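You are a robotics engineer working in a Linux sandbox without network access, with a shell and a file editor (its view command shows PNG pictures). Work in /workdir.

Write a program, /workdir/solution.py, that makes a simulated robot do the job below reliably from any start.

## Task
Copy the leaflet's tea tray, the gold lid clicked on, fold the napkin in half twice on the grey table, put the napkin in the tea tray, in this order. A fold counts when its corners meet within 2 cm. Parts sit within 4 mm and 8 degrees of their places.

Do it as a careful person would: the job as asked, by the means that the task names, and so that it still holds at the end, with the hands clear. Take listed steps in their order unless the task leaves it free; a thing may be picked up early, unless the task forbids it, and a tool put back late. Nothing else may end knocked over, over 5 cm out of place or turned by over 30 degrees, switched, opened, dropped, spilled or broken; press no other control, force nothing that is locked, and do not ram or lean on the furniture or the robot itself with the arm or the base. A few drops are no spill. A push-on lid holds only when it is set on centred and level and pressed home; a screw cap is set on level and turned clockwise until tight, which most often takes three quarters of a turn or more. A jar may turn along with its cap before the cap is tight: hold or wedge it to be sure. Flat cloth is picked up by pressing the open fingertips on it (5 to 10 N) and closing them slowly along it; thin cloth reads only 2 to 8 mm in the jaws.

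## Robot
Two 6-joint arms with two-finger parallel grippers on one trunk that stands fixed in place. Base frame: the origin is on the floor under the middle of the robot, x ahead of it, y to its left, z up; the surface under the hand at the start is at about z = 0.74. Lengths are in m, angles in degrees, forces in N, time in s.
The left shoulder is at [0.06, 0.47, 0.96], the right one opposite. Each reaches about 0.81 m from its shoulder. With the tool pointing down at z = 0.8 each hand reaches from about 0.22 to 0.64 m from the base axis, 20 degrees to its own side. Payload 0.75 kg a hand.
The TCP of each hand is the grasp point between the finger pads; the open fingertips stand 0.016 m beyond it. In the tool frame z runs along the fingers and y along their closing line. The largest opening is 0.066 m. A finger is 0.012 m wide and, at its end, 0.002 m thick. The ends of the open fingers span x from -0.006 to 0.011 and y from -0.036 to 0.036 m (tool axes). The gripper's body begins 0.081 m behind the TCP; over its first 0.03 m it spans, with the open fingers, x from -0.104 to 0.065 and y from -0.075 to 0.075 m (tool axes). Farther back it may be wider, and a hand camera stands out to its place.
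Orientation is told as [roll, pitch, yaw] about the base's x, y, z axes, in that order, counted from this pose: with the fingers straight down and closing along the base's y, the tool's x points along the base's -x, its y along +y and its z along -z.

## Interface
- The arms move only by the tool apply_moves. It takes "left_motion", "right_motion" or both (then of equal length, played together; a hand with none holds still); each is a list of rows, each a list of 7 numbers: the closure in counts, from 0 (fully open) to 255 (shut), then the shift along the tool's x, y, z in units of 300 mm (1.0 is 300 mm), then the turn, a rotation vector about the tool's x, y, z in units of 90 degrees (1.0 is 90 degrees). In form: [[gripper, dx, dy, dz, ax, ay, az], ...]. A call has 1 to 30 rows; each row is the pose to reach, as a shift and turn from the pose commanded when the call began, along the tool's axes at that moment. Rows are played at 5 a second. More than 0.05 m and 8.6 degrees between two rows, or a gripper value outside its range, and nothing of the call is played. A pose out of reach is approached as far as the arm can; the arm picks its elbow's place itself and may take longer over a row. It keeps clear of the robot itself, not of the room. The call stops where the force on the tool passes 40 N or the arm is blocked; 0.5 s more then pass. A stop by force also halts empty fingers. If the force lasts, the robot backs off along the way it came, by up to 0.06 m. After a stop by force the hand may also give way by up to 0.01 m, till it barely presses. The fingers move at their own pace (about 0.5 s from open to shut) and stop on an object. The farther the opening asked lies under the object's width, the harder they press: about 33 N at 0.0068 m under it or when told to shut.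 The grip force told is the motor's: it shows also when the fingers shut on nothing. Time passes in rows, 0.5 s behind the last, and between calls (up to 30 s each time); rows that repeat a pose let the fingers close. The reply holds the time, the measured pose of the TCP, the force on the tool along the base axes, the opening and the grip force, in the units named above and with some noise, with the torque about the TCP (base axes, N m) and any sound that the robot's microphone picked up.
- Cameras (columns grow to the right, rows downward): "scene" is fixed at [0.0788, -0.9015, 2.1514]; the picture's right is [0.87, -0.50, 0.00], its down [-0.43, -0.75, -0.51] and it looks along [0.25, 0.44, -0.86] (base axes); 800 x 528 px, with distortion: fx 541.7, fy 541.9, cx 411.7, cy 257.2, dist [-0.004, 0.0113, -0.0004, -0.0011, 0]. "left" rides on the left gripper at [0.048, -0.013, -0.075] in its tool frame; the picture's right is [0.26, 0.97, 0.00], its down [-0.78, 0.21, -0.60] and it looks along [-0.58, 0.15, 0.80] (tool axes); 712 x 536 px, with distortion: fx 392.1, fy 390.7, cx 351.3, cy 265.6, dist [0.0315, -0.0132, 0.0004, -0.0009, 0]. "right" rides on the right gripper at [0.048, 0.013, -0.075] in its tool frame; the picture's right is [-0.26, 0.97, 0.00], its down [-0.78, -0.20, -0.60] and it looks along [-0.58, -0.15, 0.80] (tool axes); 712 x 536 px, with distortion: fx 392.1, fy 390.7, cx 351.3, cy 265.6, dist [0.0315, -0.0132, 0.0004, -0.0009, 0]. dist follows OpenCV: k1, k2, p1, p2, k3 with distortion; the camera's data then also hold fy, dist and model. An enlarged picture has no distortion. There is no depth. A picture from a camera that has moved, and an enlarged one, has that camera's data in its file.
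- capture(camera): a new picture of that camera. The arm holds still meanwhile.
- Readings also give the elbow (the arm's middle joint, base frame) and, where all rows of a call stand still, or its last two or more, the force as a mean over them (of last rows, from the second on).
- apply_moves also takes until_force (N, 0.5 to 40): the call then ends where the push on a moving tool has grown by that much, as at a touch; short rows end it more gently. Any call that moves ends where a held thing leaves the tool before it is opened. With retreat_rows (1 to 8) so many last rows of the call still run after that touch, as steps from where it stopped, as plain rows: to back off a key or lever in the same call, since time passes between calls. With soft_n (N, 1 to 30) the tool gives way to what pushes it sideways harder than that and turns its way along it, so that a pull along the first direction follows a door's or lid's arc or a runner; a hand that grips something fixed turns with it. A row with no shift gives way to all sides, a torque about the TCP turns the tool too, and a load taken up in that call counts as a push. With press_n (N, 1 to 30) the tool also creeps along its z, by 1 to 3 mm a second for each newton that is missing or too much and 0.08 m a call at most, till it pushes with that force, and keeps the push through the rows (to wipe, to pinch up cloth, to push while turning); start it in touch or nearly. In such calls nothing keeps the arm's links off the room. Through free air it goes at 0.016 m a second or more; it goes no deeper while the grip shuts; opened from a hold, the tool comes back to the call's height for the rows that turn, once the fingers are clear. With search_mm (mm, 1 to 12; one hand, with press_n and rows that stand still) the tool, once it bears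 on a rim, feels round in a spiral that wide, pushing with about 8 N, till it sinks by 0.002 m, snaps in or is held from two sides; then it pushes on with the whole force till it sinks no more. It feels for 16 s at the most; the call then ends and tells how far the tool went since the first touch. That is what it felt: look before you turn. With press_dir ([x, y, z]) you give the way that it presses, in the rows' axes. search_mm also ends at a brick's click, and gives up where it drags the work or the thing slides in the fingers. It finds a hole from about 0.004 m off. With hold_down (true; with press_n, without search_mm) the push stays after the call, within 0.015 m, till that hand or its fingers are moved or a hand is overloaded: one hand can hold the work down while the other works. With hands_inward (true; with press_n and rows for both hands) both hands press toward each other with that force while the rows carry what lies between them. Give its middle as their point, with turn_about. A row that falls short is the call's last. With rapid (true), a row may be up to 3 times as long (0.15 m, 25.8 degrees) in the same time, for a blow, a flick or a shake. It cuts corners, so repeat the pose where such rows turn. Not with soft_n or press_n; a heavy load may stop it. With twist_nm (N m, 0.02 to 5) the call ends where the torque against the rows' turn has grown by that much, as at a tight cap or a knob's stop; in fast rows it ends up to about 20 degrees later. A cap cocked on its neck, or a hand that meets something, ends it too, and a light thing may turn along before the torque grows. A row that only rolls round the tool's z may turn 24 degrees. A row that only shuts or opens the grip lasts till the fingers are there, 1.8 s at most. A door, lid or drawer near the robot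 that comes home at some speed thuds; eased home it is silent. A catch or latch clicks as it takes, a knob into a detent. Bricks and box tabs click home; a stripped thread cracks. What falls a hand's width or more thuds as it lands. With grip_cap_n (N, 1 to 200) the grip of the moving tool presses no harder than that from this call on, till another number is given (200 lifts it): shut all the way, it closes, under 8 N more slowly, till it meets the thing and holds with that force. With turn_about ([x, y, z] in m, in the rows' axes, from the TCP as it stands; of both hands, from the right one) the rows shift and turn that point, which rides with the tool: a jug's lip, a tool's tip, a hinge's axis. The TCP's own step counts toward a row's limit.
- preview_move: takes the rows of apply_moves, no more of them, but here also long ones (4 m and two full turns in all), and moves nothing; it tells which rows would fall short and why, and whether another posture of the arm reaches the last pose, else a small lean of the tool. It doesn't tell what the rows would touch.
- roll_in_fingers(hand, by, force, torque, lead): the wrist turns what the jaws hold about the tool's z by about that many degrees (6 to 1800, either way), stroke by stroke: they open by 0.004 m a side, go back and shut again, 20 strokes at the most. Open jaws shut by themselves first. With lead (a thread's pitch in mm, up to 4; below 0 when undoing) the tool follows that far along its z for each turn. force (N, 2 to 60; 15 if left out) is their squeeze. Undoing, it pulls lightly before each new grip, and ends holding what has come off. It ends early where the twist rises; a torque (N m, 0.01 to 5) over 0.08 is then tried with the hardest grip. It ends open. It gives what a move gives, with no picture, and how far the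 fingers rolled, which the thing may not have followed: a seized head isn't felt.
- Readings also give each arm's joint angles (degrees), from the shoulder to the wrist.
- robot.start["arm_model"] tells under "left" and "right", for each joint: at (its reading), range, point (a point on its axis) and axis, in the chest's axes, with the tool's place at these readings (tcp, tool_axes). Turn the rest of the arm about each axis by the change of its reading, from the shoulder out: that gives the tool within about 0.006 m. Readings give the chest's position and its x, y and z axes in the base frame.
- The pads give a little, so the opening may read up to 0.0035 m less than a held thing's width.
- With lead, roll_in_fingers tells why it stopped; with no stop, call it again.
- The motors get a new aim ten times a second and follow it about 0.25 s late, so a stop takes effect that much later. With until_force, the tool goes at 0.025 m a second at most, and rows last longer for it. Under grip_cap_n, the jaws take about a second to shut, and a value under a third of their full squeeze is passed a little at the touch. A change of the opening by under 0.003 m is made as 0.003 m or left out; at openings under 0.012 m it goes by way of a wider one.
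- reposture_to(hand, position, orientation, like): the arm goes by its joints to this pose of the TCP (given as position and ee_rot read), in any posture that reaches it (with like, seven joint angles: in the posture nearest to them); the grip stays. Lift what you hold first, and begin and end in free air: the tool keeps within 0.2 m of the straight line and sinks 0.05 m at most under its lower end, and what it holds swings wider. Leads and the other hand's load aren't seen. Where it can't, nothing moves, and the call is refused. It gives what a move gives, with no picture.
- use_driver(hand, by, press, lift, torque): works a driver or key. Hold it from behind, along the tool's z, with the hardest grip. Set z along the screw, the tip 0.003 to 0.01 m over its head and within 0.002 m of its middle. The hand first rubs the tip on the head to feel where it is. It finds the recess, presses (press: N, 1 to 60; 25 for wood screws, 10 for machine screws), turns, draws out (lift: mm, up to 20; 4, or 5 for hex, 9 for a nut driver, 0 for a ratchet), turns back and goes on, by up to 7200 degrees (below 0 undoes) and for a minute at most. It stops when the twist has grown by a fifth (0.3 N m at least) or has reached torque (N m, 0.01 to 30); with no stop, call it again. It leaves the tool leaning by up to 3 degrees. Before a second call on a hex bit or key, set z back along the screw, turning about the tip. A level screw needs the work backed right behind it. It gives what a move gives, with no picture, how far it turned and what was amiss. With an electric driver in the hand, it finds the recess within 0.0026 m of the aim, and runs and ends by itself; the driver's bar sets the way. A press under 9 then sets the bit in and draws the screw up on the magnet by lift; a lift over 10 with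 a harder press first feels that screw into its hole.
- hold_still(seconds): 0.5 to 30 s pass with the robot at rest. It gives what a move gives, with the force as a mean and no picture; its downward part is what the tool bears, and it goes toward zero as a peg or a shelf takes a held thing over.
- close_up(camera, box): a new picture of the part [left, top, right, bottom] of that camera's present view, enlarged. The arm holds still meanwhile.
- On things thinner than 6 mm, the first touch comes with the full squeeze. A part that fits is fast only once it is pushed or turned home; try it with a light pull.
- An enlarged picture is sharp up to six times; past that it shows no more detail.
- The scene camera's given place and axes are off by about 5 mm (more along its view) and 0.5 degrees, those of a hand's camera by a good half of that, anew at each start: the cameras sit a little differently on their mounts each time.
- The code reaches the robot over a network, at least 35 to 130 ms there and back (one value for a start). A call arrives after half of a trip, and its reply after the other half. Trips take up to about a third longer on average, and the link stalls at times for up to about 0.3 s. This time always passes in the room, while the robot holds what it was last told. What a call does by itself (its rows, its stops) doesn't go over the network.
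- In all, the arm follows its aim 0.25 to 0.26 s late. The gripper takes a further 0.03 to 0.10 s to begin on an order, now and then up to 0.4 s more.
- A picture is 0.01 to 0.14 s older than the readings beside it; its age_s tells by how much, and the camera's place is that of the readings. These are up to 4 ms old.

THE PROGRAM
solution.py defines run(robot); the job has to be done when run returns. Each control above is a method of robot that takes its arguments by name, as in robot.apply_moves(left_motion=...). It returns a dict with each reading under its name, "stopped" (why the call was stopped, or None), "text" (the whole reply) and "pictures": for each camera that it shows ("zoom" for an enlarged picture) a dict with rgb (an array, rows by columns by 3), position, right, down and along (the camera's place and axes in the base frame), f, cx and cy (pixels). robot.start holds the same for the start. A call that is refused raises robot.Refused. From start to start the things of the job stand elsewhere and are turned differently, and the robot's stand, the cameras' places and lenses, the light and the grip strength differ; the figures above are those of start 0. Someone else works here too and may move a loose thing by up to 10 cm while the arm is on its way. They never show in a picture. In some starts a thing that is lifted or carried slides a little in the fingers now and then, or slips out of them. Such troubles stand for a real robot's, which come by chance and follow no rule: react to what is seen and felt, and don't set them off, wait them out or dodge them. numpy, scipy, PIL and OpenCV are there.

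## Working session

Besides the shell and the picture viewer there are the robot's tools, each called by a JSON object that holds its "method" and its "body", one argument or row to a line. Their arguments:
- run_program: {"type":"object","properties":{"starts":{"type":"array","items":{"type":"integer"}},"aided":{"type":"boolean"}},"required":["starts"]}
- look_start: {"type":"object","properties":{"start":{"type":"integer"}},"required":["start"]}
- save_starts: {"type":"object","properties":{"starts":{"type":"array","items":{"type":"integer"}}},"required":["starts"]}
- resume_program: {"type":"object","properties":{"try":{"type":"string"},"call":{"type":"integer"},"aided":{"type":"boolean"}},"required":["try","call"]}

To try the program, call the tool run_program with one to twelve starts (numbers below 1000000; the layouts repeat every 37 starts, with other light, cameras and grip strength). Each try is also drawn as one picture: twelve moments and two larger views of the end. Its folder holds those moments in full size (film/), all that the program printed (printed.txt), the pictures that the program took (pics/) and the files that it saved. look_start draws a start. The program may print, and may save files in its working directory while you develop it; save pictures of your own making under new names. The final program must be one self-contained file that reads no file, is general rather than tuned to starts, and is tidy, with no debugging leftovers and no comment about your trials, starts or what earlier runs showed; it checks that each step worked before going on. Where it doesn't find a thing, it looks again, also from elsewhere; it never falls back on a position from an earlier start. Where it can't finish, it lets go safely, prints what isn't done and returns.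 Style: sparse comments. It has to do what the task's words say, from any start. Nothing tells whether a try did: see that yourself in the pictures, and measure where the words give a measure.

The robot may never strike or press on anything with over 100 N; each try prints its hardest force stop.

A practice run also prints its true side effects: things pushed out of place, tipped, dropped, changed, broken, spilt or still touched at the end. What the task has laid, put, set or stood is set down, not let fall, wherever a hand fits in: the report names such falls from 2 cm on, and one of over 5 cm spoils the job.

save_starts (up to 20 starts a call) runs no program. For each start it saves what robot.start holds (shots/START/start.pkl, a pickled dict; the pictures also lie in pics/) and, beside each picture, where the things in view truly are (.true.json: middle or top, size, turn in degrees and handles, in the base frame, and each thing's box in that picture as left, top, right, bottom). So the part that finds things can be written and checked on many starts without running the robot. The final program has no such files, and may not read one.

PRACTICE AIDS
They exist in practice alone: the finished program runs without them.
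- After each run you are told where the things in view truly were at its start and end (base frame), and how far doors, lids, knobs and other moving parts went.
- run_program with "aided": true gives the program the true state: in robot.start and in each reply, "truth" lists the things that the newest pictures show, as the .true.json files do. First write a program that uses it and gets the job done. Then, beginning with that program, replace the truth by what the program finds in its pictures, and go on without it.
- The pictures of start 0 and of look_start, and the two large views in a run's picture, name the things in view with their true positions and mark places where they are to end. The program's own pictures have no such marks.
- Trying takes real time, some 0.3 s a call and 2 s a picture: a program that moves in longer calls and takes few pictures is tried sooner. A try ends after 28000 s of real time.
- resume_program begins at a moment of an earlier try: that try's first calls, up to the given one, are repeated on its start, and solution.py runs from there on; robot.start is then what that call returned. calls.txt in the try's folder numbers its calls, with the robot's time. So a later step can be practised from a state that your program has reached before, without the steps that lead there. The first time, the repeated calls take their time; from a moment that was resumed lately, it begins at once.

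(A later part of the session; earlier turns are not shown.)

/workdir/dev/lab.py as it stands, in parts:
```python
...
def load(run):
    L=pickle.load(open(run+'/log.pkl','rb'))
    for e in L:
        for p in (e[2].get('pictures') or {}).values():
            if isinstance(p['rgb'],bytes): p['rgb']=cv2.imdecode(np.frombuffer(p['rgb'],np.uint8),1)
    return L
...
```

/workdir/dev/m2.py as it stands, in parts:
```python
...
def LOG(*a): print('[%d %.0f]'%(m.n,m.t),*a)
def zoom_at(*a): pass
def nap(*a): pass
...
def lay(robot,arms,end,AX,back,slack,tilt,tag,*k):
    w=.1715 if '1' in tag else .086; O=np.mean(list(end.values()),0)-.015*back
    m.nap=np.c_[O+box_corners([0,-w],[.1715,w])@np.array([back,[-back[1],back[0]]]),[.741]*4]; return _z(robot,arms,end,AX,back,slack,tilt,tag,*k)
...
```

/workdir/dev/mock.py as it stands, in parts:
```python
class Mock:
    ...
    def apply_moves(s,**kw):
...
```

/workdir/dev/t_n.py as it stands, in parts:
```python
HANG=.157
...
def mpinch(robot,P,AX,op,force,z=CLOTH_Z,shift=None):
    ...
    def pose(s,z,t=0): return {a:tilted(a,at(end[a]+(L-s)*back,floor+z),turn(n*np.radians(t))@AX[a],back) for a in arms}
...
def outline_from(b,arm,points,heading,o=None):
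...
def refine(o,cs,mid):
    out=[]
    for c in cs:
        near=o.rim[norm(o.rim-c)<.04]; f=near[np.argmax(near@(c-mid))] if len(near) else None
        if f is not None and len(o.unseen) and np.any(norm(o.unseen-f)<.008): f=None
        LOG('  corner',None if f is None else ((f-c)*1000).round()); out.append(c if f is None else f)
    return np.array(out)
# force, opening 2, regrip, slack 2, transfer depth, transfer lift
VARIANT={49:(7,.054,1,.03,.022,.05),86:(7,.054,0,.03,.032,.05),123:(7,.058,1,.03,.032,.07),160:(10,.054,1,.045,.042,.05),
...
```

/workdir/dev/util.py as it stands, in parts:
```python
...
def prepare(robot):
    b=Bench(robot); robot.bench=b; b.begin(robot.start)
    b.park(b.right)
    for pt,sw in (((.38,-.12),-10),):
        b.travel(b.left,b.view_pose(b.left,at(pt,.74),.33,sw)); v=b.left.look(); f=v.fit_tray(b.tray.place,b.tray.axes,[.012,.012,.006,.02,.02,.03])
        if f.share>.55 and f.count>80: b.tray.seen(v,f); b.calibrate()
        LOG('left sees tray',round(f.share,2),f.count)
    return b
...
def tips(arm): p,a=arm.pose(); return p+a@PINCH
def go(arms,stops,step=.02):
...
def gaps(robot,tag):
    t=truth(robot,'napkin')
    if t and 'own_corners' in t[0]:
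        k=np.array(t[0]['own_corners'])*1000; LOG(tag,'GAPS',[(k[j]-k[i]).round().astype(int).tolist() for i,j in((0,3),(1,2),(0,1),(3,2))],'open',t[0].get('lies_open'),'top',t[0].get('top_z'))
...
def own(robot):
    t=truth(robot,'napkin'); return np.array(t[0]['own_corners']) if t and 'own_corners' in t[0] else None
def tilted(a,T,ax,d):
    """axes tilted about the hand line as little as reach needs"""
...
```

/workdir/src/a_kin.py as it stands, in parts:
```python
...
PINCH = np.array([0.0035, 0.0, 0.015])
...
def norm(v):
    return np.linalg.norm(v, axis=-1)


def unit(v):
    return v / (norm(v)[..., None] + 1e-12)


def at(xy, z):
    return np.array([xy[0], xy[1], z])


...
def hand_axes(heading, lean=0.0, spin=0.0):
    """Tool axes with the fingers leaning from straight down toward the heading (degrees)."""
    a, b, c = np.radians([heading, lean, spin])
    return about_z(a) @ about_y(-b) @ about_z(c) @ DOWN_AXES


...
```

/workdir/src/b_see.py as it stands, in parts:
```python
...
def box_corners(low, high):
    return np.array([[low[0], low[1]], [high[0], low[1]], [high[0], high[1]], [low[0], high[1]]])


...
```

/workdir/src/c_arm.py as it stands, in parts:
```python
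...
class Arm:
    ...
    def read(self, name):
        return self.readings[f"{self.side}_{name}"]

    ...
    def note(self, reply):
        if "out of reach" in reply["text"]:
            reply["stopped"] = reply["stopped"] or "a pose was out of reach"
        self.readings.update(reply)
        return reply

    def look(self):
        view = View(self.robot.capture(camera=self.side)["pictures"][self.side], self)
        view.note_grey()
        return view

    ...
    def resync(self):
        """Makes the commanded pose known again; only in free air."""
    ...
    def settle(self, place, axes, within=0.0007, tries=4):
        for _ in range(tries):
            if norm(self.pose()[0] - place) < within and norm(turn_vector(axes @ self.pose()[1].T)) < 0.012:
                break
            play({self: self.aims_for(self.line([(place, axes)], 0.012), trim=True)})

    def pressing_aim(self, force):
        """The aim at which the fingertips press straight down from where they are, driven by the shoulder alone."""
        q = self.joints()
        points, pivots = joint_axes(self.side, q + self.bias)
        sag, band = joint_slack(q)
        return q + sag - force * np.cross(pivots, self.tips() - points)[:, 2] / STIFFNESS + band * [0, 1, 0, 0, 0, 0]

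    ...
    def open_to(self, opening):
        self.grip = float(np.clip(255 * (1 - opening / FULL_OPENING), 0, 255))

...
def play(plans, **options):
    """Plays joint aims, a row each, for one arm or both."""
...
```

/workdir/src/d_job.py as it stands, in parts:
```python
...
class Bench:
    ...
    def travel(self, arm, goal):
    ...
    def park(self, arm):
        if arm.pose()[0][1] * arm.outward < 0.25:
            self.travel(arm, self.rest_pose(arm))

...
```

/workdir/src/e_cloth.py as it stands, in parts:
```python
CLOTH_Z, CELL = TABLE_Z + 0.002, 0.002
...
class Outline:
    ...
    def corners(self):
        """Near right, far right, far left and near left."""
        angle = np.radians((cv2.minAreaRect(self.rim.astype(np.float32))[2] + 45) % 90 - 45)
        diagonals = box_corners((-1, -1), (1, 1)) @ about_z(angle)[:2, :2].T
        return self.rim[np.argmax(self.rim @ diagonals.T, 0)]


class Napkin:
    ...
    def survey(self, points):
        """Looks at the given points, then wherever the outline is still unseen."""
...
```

```bash
cd /workdir && for r in runs/019* runs/020* runs/021*; do echo == $r; grep -E "PINCH|pinched|FOLD 1|2 half|2 hang" $r/log.txt | awk '/FOLD 1/{f=1} f' | head -6 | cut -c1-190; done | head -150
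```

```text
== runs/019_start12
[54 97] FOLD 1 GAPS [[6, -16, 1], [-5, 0, 17], [-22, -342, 0], [-33, -326, 16]] open 0.51 top 0.765
[67 128] PINCH right off [8.9 5.3 0.4] open 0.0014
[67 128] PINCH left off [  3.5 -10.2  -2.3] open 0.0026
[74 134] 2 half GAPS [[-1, -21, 0], [-2, -8, 0], [-33, -195, 0], [-34, -182, 0]] open 0.33 top 0.855
[80 146] 2 hang GAPS [[-17, -18, 15], [3, 3, -4], [1, -6, 5], [21, 15, -14]] open 0.09 top 0.912
== runs/019_start123
[55 96] FOLD 1 GAPS [[293, -21, 0], [19, -8, 14], [122, -183, 0], [-152, -170, 14]] open 0.5 top 0.781
[69 136] PINCH right off [7.4 4.7 0.3] open 0.0022
[69 136] PINCH left off [-60.9  55.9  -3.7] open 0.0018
[76 142] 2 half GAPS [[218, -61, 2], [2, -7, 15], [115, -199, 0], [-101, -145, 13]] open 0.33 top 0.849
== runs/019_start160
[62 122] FOLD 1 GAPS [[277, -3, 0], [-44, -20, 21], [111, -124, 1], [-210, -141, 22]] open 0.46 top 0.787
[75 154] PINCH right off [11.1  2.5  0.9] open 0.0018
[75 154] PINCH left off [-40.3  44.8  -3.1] open 0.0018
[82 160] 2 half GAPS [[183, -28, 4], [-51, -22, 15], [110, -116, 4], [-124, -110, 15]] open 0.3 top 0.85
== runs/019_start197
[57 96] FOLD 1 GAPS [[17, -61, 3], [295, 26, 0], [-131, -201, 0], [147, -114, -3]] open 0.47 top 0.793
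[68 129] PINCH right off [ 3.8 17.4 -0.2] open 0.0028
[68 129] PINCH left off [ 0.8 -4.9 -3.2] open 0.0022
[75 134] 2 half GAPS [[39, -63, 0], [220, 82, -74], [-82, -176, 74], [99, -31, 0]] open 0.24 top 0.863
[81 147] 2 hang GAPS [[-13, 41, 0], [-21, 204, -100], [66, -63, 159], [58, 100, 59]] open 0.14 top 0.937
[103 193] PINCH right off [ 5.5 10.7 -7.7] open 0.0034
== runs/019_start234
[56 93] FOLD 1 GAPS [[6, -10, 1], [3, -1, 15], [-10, -344, 0], [-13, -335, 14]] open 0.52 top 0.769
[67 123] PINCH right off [2.3 2.9 0.7] open 0.0029
[67 123] PINCH left off [-1.5  0.2 -2.5] open 0.0101
[74 129] 2 half GAPS [[15, -24, 0], [8, -2, 1], [-6, -216, 0], [-13, -194, 1]] open 0.34 top 0.849
== runs/019_start271
[56 98] FOLD 1 GAPS [[23, -34, 8], [305, 14, 0], [-128, -217, 0], [154, -169, -8]] open 0.5 top 0.807
[66 134] PINCH right off [19.3 15.1 -1.2] open 0.0017
[66 134] PINCH left off [ 1.8 -6.6 -3.3] open 0.002
[73 140] 2 half GAPS [[27, -35, 5], [218, 46, -15], [-80, -191, 15], [111, -110, -5]] open 0.31 top 0.847
== runs/019_start49
[55 96] FOLD 1 GAPS [[296, -20, 0], [-3, -32, 10], [150, -160, 0], [-149, -172, 10]] open 0.5 top 0.781
[70 133] PINCH right off [7.4 3.9 8. ] open 0.0026
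[70 133] PINCH left off [-39.5  41.3  -0.9] open 0.0018
[77 139] 2 half GAPS [[226, -58, 0], [-12, -33, 7], [139, -152, 0], [-99, -127, 7]] open 0.31 top 0.847
[83 152] 2 hang GAPS [[48, 90, 58], [5, -51, -12], [98, -7, 12], [55, -148, -58]] open 0.17 top 0.929
[103 196] PINCH right off [ 6.7  8.1 -2.9] open 0.0033
== runs/019_start86
[56 97] FOLD 1 GAPS [[298, -3, 0], [-3, -7, -7], [154, -157, 7], [-147, -161, 0]] open 0.52 top 0.784
[70 135] PINCH right off [8.  2.5 0.3] open 0.0
[70 135] PINCH left off [-50.8  55.6  -2.3] open 0.002
[77 141] 2 half GAPS [[208, -43, 3], [-7, -37, -4], [153, -141, 5], [-62, -135, -2]] open 0.37 top 0.845
[83 154] 2 hang GAPS [[102, 51, 75], [43, -32, 0], [97, -89, 0], [38, -172, -75]] open 0.22 top 0.93
== runs/020_start12
[55 98] FOLD 1 GAPS [[7, -10, 1], [-2, -11, 0], [1, -343, 0], [-8, -344, -1]] open 0.55 top 0.757
[65 125] PINCH left off [-1.3 -0.6 -2.1] roll 0.3 op 0.0061 [-0.5, -0.1, 13.3]
[66 125]   pinched [[454, 240, 741], [466, -87, 741], [465, -95, 741], [465, 211, 742]] 0.48 0.777 {}
[70 130] 2 half GAPS [[36, -80, 0], [11, 38, 0], [22, -323, 0], [-3, -205, 0]] open 0.41 top 0.849
[75 141] 2 hang GAPS [[2, -177, -1], [127, -25, 2], [-133, -143, 0], [-8, 9, 3]] open 0.18 top 0.927
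[91 177] PINCH right off [ 3.8 -5.9 -6.7] roll -0.0 op 0.0029 [2.8, 1.7, 18.1]
== runs/020_start123
[58 106] FOLD 1 GAPS [[8, -8, 1], [11, -8, 0], [-17, -343, 0], [-14, -343, -1]] open 0.54 top 0.758
[70 132] PINCH right off [ 0.4 -1.   0.2] roll -0.3 op 0.0021 [0.4, -1.8, 16.2]
[70 132] PINCH left off [-3.2 -0.5 -2.8] roll 0.3 op 0.002 [2.6, -2.2, 15.9]
[71 132]   pinched [[451, 234, 741], [446, -95, 741], [460, -93, 741], [469, 212, 741]] 0.49 0.761 {}
[76 136] 2 half GAPS [[24, -28, 0], [21, 7, 0], [-4, -244, 0], [-7, -209, 0]] open 0.37 top 0.847
[82 147] 2 hang GAPS [[87, 64, 13], [72, 98, 17], [32, -26, 0], [17, 8, 4]] open 0.12 top 0.926
== runs/020_start160
[58 103] FOLD 1 GAPS [[8, -21, 1], [-19, -18, 0], [-4, -344, 0], [-31, -341, -1]] open 0.53 top 0.761
[72 134] PINCH right off [ 1.6 -1.1  0.6] roll 0.2 op 0.0072 [1.6, 1.0, 21.4]
[72 134] PINCH left off [-2.9 -0.1 -2.8] roll 0.4 op 0.0068 [-0.5, -2.8, 21.7]
[73 134]   pinched [[474, 211, 741], [463, -89, 741], [450, -97, 742], [481, 186, 742]] 0.45 0.77 {}
[78 139] 2 half GAPS [[-1, -22, 1], [-5, -3, 0], [-19, -207, 0], [-23, -188, -1]] open 0.31 top 0.857
[84 144] 2 hang GAPS [[-5, -6, 20], [0, 0, 12], [-28, -41, -6], [-23, -35, -14]] open 0.11 top 0.952
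== runs/020_start197
[56 96] FOLD 1 GAPS [[14, -29, 0], [-25, -26, 0], [-1, -344, 0], [-40, -341, 0]] open 0.54 top 0.757
[68 124] PINCH left off [-3.1 -0.6 -2.4] roll 0.2 op 0.0074 [-0.2, -2.4, 18.7]
[69 124]   pinched [[480, 204, 741], [461, -89, 741], [436, -108, 741], [488, 169, 741]] 0.45 0.786 {}
[73 128] 2 half GAPS [[2, -36, 0], [-13, -12, 1], [-9, -187, 0], [-24, -163, 1]] open 0.35 top 0.852
[78 139] 2 hang GAPS [[14, 4, 20], [5, 6, -1], [-6, 23, 1], [-15, 25, -20]] open 0.1 top 0.925
[95 175] PINCH right off [ 5.  -7.8 -6.5] roll -0.4 op 0.0084 [2.0, 0.1, 19.2]
== runs/020_start234
[55 96] FOLD 1 GAPS [[9, -7, 1], [14, -7, 0], [-17, -343, 0], [-12, -343, -1]] open 0.54 top 0.757
[67 127] PINCH right off [ 1.2 -0.8  0.3] roll -0.0 op 0.006 [0.1, -1.6, 11.6]
[67 127] PINCH left off [-1.5 -0.5 -2.1] roll 0.1 op 0.0036 [0.3, -0.7, 11.6]
[68 127]   pinched [[459, 215, 741], [452, -88, 741], [464, -91, 741], [459, 203, 742]] 0.45 0.762 {}
[73 131] 2 half GAPS [[-1, -9, 1], [11, 2, 0], [6, -202, 0], [18, -191, -1]] open 0.32 top 0.846
[79 136] 2 hang GAPS [[-5, 0, 5], [4, -2, 2], [-5, -21, 5], [4, -23, 2]] open 0.09 top 0.939
== runs/020_start271
    b.park(R); b.park(L); mid=np.array([xe+.07,y0]); zoom_at(robot,at(mid,.75),.16); gaps(robot,'FOLD 1'); nap(robot,'  ')
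== runs/020_start49
[54 98] FOLD 1 GAPS [[6, -14, 1], [1, -4, 0], [-57, -340, 0], [-62, -330, -1]] open 0.51 top 0.769
[76 147] PINCH right off [  13.8 -115.9    5.1] roll -0.6 op 0.0022 [0.2, 2.9, 17.6]
[76 147] PINCH left off [ 7.8 12.7 80.3] roll -0.0 op 0.0 [0.2, 1.3, -1.6]
[77 147]   pinched [[397, 167, 741], [429, -136, 741], [439, -136, 743], [408, 153, 742]] 0.41 0.777 {}
[90 173] PINCH left off [  2.6  14.  221. ] roll 0.0 op 0.0 [-1.6, 1.9, -1.8]
[91 173]   pinched [[376, 119, 741], [425, -135, 741], [436, -136, 741], [387, 104, 742]] 0.35 0.787 {}
== runs/020_start86
[57 102] FOLD 1 GAPS [[5, -10, 1], [-1, -9, 0], [-4, -344, 0], [-10, -343, -1]] open 0.54 top 0.757
[69 125] PINCH left off [-3.4 -0.2 -2.1] roll -0.1 op 0.0102 [-1.0, 0.1, 12.6]
[70 125]   pinched [[470, 223, 741], [466, -85, 741], [464, -93, 741], [477, 208, 742]] 0.46 0.779 {}
[74 129] 2 half GAPS [[6, -19, 0], [0, -4, 1], [-1, -202, 0], [-7, -187, 1]] open 0.32 top 0.851
[79 141] 2 hang GAPS [[46, -22, 18], [60, -21, 0], [-75, 3, 0], [-61, 4, -18]] open 0.17 top 0.929
[98 182] PINCH right off [-3.  -7.  -2.6] roll -0.5 op 0.0027 [-3.4, -3.1, 0.4]
== runs/021_start12
[52 95] FOLD 1 GAPS [[5, -7, 1], [3, -7, 1], [-6, -344, 0], [-8, -344, 0]] open 0.54 top 0.756
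[65 129] PINCH right off [ 1.8 -0.   2.7] roll 0.0 op 0.0032 [-0.9, -1.8, 9.7]
[65 129] PINCH left off [-2.1 -1.1  0.8] roll -0.2 op 0.0113 [0.8, -0.1, 12.2]
[66 129]   pinched [[459, 219, 741], [469, -82, 741], [473, -89, 742], [473, 201, 741]] 0.46 0.763 {}
[71 133] 2 half GAPS [[17, -24, 0], [4, -7, 1], [6, -285, 0], [-7, -268, 1]] open 0.43 top 0.803
[79 146] 2 hang GAPS [[69, 58, 23], [72, 35, 0], [-15, -28, 0], [-12, -51, -23]] open 0.13 top 0.921
== runs/021_start123
[52 103] FOLD 1 GAPS [[9, -11, 1], [1, -11, 0], [1, -344, 0], [-7, -344, -1]] open 0.54 top 0.756
[66 138] PINCH right off [3.4 3.5 3.9] roll 0.5 op 0.0034 [-1.0, -3.3, 0.6]
[66 138] PINCH left off [ 0.5 -3.5  3.1] roll -0.1 op 0.002 [-1.7, 2.5, 0.0]
[67 138]   pinched [[446, 241, 741], [465, -86, 741], [467, -95, 741], [479, 208, 741]] 0.49 0.761 {}
[74 143] 2 half GAPS [[35, -36, 0], [3, -10, 1], [21, -308, 0], [-11, -282, 1]] open 0.46 top 0.801
[82 150] 2 hang GAPS [[34, -39, 0], [10, -6, 0], [20, -277, 0], [-4, -244, 0]] open 0.4 top 0.826
== runs/021_start160
[52 101] FOLD 1 GAPS [[9, -11, 1], [0, -11, 0], [3, -344, 0], [-6, -344, -1]] open 0.55 top 0.757
[65 128] PINCH right off [2.8 0.6 3.3] roll 0.1 op 0.0018 [-0.7, -3.3, 14.5]
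[65 128] PINCH left off [ 0.7 -0.7  0.3] roll -0.3 op 0.0018 [0.3, 0.3, 13.8]
[66 128]   pinched [[437, 235, 741], [453, -91, 741], [469, -81, 741], [449, 212, 742]] 0.43 0.78 {}
[71 131] 2 half GAPS [[20, -24, 0], [15, 12, 0], [19, -319, 0], [14, -283, 0]] open 0.42 top 0.8
[79 144] 2 hang GAPS [[48, 71, 1], [18, 21, 0], [59, -57, -2], [29, -107, -3]] open 0.13 top 0.916
== runs/021_start197
[51 97] FOLD 1 GAPS [[5, -9, 1], [1, -9, 1], [-6, -344, 0], [-10, -344, 0]] open 0.53 top 0.756
[66 131] PINCH right off [0.7 1.  2.6] roll -0.1 op 0.0056 [-1.7, -1.8, 10.4]
[66 131] PINCH left off [-1.5 -1.5  0.2] roll -0.1 op 0.0043 [1.6, -2.3, 9.0]
[67 131]   pinched [[461, 239, 741], [479, -80, 741], [481, -89, 741], [478, 214, 741]] 0.48 0.782 {}
[72 134] 2 half GAPS [[30, -37, 0], [2, -10, 0], [15, -307, 0], [-13, -280, 0]] open 0.47 top 0.801
[80 146] 2 hang GAPS [[136, -44, 28], [135, 63, 28], [-2, -119, 0], [-3, -12, 0]] open 0.14 top 0.94
== runs/021_start234
[53 98] FOLD 1 GAPS [[5, -9, 1], [1, -10, 0], [-6, -343, 0], [-10, -344, -1]] open 0.53 top 0.756
[66 126] PINCH right off [0.6 2.6 2.7] roll 0.2 op 0.0029 [-0.2, 0.1, 0.7]
[66 126] PINCH left off [ 0.1 -4.   1.2] roll -0.1 op 0.0019 [-0.5, 1.7, 1.3]
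[67 126]   pinched [[458, 235, 741], [469, -83, 741], [471, -93, 741], [479, 212, 741]] 0.49 0.766 {}
[74 131] 2 half GAPS [[22, -26, 0], [2, -10, 0], [7, -293, 0], [-13, -277, 0]] open 0.46 top 0.806
[77 138] 2 hang GAPS [[74, 46, 22], [90, 46, 15], [-26, -10, 0], [-10, -10, -7]] open 0.1 top 0.927
== runs/021_start271
[51 96] FOLD 1 GAPS [[5, -8, 1], [1, -8, 1], [-3, -344, 0], [-7, -344, 0]] open 0.52 top 0.756
[66 135] PINCH right off [2.1 1.1 2.9] roll 0.5 op 0.0039 [-0.5, -1.3, 8.2]
[66 135] PINCH left off [ 0.4 -3.3  0.6] roll -0.2 op 0.002 [-1.6, 0.5, 6.8]
[67 135]   pinched [[451, 245, 741], [469, -81, 741], [472, -87, 742], [482, 214, 741]] 0.49 0.764 {}
[72 138] 2 half GAPS [[32, -30, 0], [6, -6, 1], [22, -302, 0], [-4, -278, 1]] open 0.47 top 0.804
[75 145] 2 hang GAPS [[66, 22, 15], [79, 42, 14], [-11, -27, 0], [2, -7, -1]] open 0.09 top 0.924
== runs/021_start49
[51 99] FOLD 1 GAPS [[3, -9, 1], [1, -9, 0], [-3, -344, 0], [-5, -344, -1]] open 0.54 top 0.757
[66 135] PINCH right off [3.  3.3 9.7] roll 0.7 op 0.0051 [-0.8, -0.2, 13.3]
[66 135] PINCH left off [-0.9 -2.8  2.1] roll -0.1 op 0.0117 [-1.4, 1.0, 9.9]
[67 135]   pinched [[479, 224, 741], [474, -84, 741], [474, -93, 741], [490, 205, 741]] 0.45 0.773 {}
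[72 138] 2 half GAPS [[20, -34, 0], [1, -7, 1], [-8, -294, 0], [-27, -267, 1]] open 0.46 top 0.801
[80 147] 2 hang GAPS [[19, -31, 0], [6, -1, 1], [-18, -273, 0], [-31, -243, 1]] open 0.41 top 0.821
== runs/021_start86
[53 100] FOLD 1 GAPS [[5, -9, 1], [0, -8, 0], [-3, -344, 0], [-8, -343, -1]] open 0.53 top 0.756
[66 132] PINCH right off [3.5 1.3 3.3] roll 0.2 op 0.0037 [-0.2, -3.0, 9.4]
[66 132] PINCH left off [ 1.7 -4.5  1.2] roll -0.4 op 0.002 [1.6, -2.9, 9.1]
```

```bash
cd /workdir && python - <<'E'
s=open('dev/t_n.py').read()
head=s[:s.index('# force, opening 2')]
open('dev/cloth0.py','w').write(head)
body='''
def fold1(robot,b,xe=.335,y0=.07):
    N=Napkin(b); R,L=b.right,b.left
    c=N.survey([(.45,.1),(.45,-.1)]).corners(); LOG('corners',(c*1000).round().tolist()); nap(robot,'truth')
    u=unit(c[1]+c[2]-c[0]-c[3]); v=np.array([-u[1],u[0]]); hd=np.degrees(np.arctan2(u[1],u[0]))
    arms=[R,L]; S={R:1,L:-1}; C={R:c[:2],L:c[2:]}; P={}
    AX={a:hand_axes(hd+S[a]*90,14) for a in arms}
    b.park(L); b.park(R)
    for a in arms: P[a]=refine(outline_from(b,a,C[a],hd+S[a]*90),C[a],c.mean(0)).mean(0)+S[a]*.015*v
    T=mpinch(robot,P,AX,.053,7); half=norm(T[L]-T[R])/2
    go(arms,[{a:tilted(a,at(T[a],.74+HANG+.03),AX[a],X) for a in arms}],.012)
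    lay(robot,arms,{a:np.array([xe,y0-S[a]*half]) for a in arms},{a:hand_axes(S[a]*90,14) for a in arms},X,.035,8,'1')
    b.park(R); b.park(L); mid=np.array([xe+.07,y0]); zoom_at(robot,at(mid,.75),.16); gaps(robot,'FOLD 1'); nap(robot,'  ')
    o=outline_from(b,R,mid+box_corners((-.086,-.172),(.086,-.02)),30); b.park(R); outline_from(b,L,mid+box_corners((-.086,-.02),(.086,.172)),0,o)
    c=o.corners(); LOG('corners',(c*1000).round().tolist(),'unseen',len(o.unseen))
    v=unit(c[2]+c[3]-c[0]-c[1]); u=np.array([v[1],-v[0]]); hd=np.degrees(np.arctan2(u[1],u[0]))
    m=(c[1]+c[2])/2; band=(o.rim[abs((o.rim-m)@v)<.03]-m)@u; far=np.median(band[band>-.08]); near=np.median(band[band<-.08]); LOG('  edges',far,near)
    return m+u*near,m+u*far,u,v,hd
def jaws(robot,arms,ws):
    r=arms[0].note(robot.apply_moves(**{a.side+'_motion':[[float(255*(1-w/.066)),0,0,0,0,0,0] for w in ws] for a in arms}))
    for a in arms: a.open_to(ws[-1])
    return r
def main(robot):
    b=prepare(robot); R,L=b.right,b.left; arms=[R,L]
    rng=np.random.default_rng(int(abs(robot.start['pictures'].get('scene',{'position':[.1]})['position'][0])*1e4)+1)
    near,far,u,v,hd=fold1(robot,b)
    k0=own(robot)
    for trial in range(7):
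        force=rng.choice([5,11,18,27]); lean=rng.choice([0,0,8,-4]); inset=rng.choice([.008,.016,.025,.034]); ninset=rng.choice([.012,.023]); op=rng.choice([.046,.054,.064]); steps=rng.choice([3,9])
        k=own(robot); d=np.zeros(2) if k is None else (k-k0)[:,:2].mean(0)
        P={R:near+d+u*ninset,L:far+d-u*inset}; AX={R:hand_axes(hd,35),L:hand_axes(hd,lean)}
        for a in arms: a.open_to(op)
        if not trial:
            for a in (L,R): b.travel(a,(at(P[a],.80)-AX[a]@PINCH,AX[a])); a.resync()
        go(arms,[{a:(at(P[a],CLOTH_Z+.025),AX[a]) for a in arms},{a:(at(P[a],CLOTH_Z+.012),AX[a]) for a in arms}],.015)
        for a in arms: a.settle(at(P[a],CLOTH_Z+.011)-AX[a]@PINCH,AX[a],.0012,2)
        go(arms,[{a:(at(P[a],CLOTH_Z+.002),AX[a]) for a in arms}],.003)
        aim={a:a.pressing_aim(force if a is L else min(force,11)) for a in arms}
        r=play({a:list(np.linspace(a.aim,aim[a],4)[1:])+[aim[a]] for a in arms})
        L.look(); k1=own(robot); t1=tips(L); F=L.read('wrist_force')[2]; roll=np.degrees(L.pose()[1][2,1])
        r2=jaws(robot,arms,np.r_[np.linspace(op,op-.03,steps+1)[1:],op-.03])
        L.look(); k2=own(robot); t2=tips(L); ops=[a.read('opening') for a in arms]
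        r3=jaws(robot,arms,np.r_[np.linspace(op-.03,op,steps+1)[1:],op])
        go(arms,[{a:(at(tips(a),CLOTH_Z+.025),AX[a]) for a in arms}],.008)
        for a in arms: a.resync()
        L.look(); k3=own(robot)
        if k1 is not None:
            m=((k2-k1)[:,:2]*1000).round().astype(int); e=((k3-k1)[:,:2]*1000).round().astype(int)
            LOG('PROBE %d F %2d/%4.1f lean %2d roll %4.1f in %2.0f nin %2.0f op %2.0f st %d | hand %4.1f z %5.1f | left bot %s top %s | right bot %s top %s | after %s'%(trial,force,F,lean,roll,inset*1000,ninset*1000,op*1000,steps,(t2-t1)[1]*1000,t2[2]*1000,m[0].tolist(),m[3].tolist(),m[1].tolist(),m[2].tolist(),e.ravel().tolist()),ops,r['stopped'] or r2['stopped'] or '')
    b.park(R); b.park(L); zoom_at(robot,at((near+far)/2,.75),.16); gaps(robot,'END')
'''
open('dev/t_p.py','w').write(head+body)
E
cat dev/mk.sh; dev/mk.sh t_p && timeout 500 python dev/m2.py 49 t_p | tail -20; cat dev/m2.py
```

```text
#!/bin/bash
cd /workdir; cat src/[a-e]_*.py dev/rec.py dev/util.py dev/$1.py > solution.py; python -c "import ast;ast.parse(open('solution.py').read())"
[26 41]   corner [-2.  0.]
[26 41]   view left (0.25, -60, np.float64(0.028602791904453938))
[28 45]   corner [ 0. -2.]
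[28 45]   corner [2. 0.]
[33 58]   pressed right off [-4.1 -4.7 -0.8] roll 1.0 op 0.053 [0, 0, 0]
[33 58]   pressed left off [-4.   2.  -0.8] roll -1.1 op 0.053 [0, 0, 0]
[34 63] PINCH right off [-8.5 -8.9 -1. ] roll 1.6 op 0.002 [0, 0, 0]
[34 63] PINCH left off [-5.1  2.8 -1.1] roll -1.2 op 0.002 [0, 0, 0]
[37 75]    tilted right -3
[43 94]   laid right tips [335.0, -91.0, 754.0] open 0.002 F [0, 0, 0] roll -8.0
[44 94]   laid left tips [335.0, 231.0, 754.0] open 0.002 F [0, 0, 0] roll 7.9
[48 108]   view right (0.42, -30, np.float64(0.03414065096681801))
[51 115]   view left (0.42, 30, np.float64(0.03736726221081161))
[53 117] corners [[318.0, -100.0], [490.0, -98.0], [492.0, 240.0], [320.0, 238.0]] unseen 0
[53 117]   edges 0.0009999824940683864 -0.16906212911551444
[65 147]    out of reach left [489.  71. 764.] 0.596 [-42.  68.  32.  -3.  83. -41.]
[65 147]    out of reach left [489.  71. 761.] 0.596 [-42.  68.  32.  -3.  83. -41.]
[65 147]    out of reach left [489.  71. 760.] 0.596 [-42.  69.  32.  -3.  82. -41.]
[65 147]    out of reach left [489.  71. 759.] 0.596 [-42.  69.  32.  -3.  82. -41.]
[65 147]    out of reach left [489.  71. 759.] 0.596 [-42.  69.  32.  -3.  82. -41.]
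# mock with a pinch that always holds, and a napkin that shrinks after each lay
exec(open('/workdir/dev/lab.py').read()); exec(open('/workdir/dev/mock.py').read()); exec(open('/workdir/dev/util.py').read()); exec(open('/workdir/dev/%s.py'%sys.argv[2]).read())
m=Mock(int(sys.argv[1])); t0=time.time()
def LOG(*a): print('[%d %.0f]'%(m.n,m.t),*a)
def zoom_at(*a): pass
def nap(*a): pass
_grip=m.grip
def grip(h,g): _grip(h,g); m.op[h]=max(m.op[h],.002)
m.grip=grip
_z=lay
def lay(robot,arms,end,AX,back,slack,tilt,tag,*k):
    w=.1715 if '1' in tag else .086; O=np.mean(list(end.values()),0)-.015*back
    m.nap=np.c_[O+box_corners([0,-w],[.1715,w])@np.array([back,[-back[1],back[0]]]),[.741]*4]; return _z(robot,arms,end,AX,back,slack,tilt,tag,*k)
main(m)
```

```bash
cd /workdir && python - <<'E'
import json,glob
for f in glob.glob('shots/12/pics/*scene*.true.json'):
    d=json.load(open(f))
    for t in (d if isinstance(d,list) else d.get('things',d)): print({k:t[k] for k in t if k in('name','centre','middle','top','size')})
E
python - <<'E'
import pickle
d=pickle.load(open('/workdir/shots/12/start.pkl','rb'))
for j in d['arm_model']['left']['joints'] if 'joints' in d['arm_model']['left'] else d['arm_model']['left']: print(j)
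E
```

```text
{'name': 'small tea cup', 'centre': [0.302, 0.528, 0.767], 'size': [0.054, 0.053, 0.054]}
{'name': 'small tea cup', 'centre': [0.642, 0.343, 0.767], 'size': [0.054, 0.053, 0.054]}
{'name': 'honey pot', 'centre': [0.728, 0.306, 0.777], 'size': [0.052, 0.051, 0.075]}
{'name': 'honey pot lid', 'centre': [0.284, 0.393, 0.754], 'size': [0.045, 0.045, 0.029]}
{'name': 'tea caddy', 'centre': [0.428, 0.483, 0.773], 'size': [0.05, 0.05, 0.067]}
{'name': 'tea strainer', 'centre': [0.464, 0.576, 0.754], 'size': [0.057, 0.057, 0.029]}
{'name': 'caddy lid', 'centre': [0.5, 0.399, 0.748], 'size': [0.052, 0.052, 0.016]}
{'name': 'napkin', 'centre': [0.458, 0.088, 0.74]}
{'name': 'grey table', 'top': [0.585, 0.06, 0.74], 'size': [1.18, 0.68]}
{'name': 'tea tray', 'top': [0.396, -0.285, 0.746], 'size': [0.28, 0.214]}
{'name': 'tea tray', 'centre': [0.44, -0.285, 0.749], 'size': [0.3, 0.32, 0.018]}
at
range
point
axis
slides
tcp
tool_axes
```

```bash
cd /workdir && python - <<'E'
import pickle
d=pickle.load(open('/workdir/shots/12/start.pkl','rb'))
print(d['arm_model']['left']['range'],d['arm_model']['left']['at'])
E
sed -i 's/xe=.335,y0=.07/xe=.328,y0=.095/' dev/t_p.py; dev/mk.sh t_p && timeout 500 python dev/m2.py 49 t_p | grep -v "view\|corner " | tail -12
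```

```text
[[-175.0, 175.0], [-104.0, 70.0], [0.0, 0.0], [2.0, 178.0], [-175.0, 175.0], [-105.0, 126.0], [-175.0, 175.0]] [25.05, -9.33, 0.0, 98.83, -0.05, 91.57, 24.89]
[91 209]    out of reach right [320.  97. 761.] 0.587 [ 76.  68.  40. -37.  67.  89.]
[91 209]    out of reach right [320.  97. 759.] 0.587 [ 76.  68.  40. -37.  67.  89.]
[91 209]    out of reach right [320.  97. 759.] 0.587 [ 76.  68.  40. -37.  67.  89.]
[91 209]    out of reach right [320.  97. 758.] 0.587 [ 76.  68.  40. -37.  67.  89.]
[100 228]    out of reach right [320.  97. 761.] 0.587 [ 76.  68.  40. -37.  67.  89.]
[100 228]    out of reach right [320.  97. 759.] 0.587 [ 76.  68.  40. -37.  67.  89.]
[100 228]    out of reach right [320.  97. 759.] 0.587 [ 76.  68.  40. -37.  67.  89.]
[100 228]    out of reach right [320.  97. 758.] 0.587 [ 76.  68.  40. -37.  67.  89.]
[109 252]    out of reach right [320.  97. 761.] 0.587 [ 76.  68.  40. -37.  67.  89.]
[109 252]    out of reach right [320.  97. 759.] 0.587 [ 76.  68.  40. -37.  67.  89.]
[109 252]    out of reach right [320.  97. 759.] 0.587 [ 76.  68.  40. -37.  67.  89.]
[109 252]    out of reach right [320.  97. 758.] 0.587 [ 76.  68.  40. -37.  67.  89.]
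```

```bash
cd /workdir && sed -i 's/xe=.328,y0=.095/xe=.33,y0=.078/' dev/t_p.py; dev/mk.sh t_p && timeout 500 python dev/m2.py 49 t_p | grep -v "view\|corner " | tail -4
```

```text
[43 93]   laid right tips [330.0, -83.0, 754.0] open 0.002 F [0, 0, 0] roll -8.0
[44 93]   laid left tips [330.0, 239.0, 754.0] open 0.002 F [0, 0, 0] roll 8.0
[53 117] corners [[314.0, -92.0], [484.0, -92.0], [486.0, 250.0], [316.0, 248.0]] unseen 0
[53 117]   edges 0.002999948402183347 -0.16903814833534184
```

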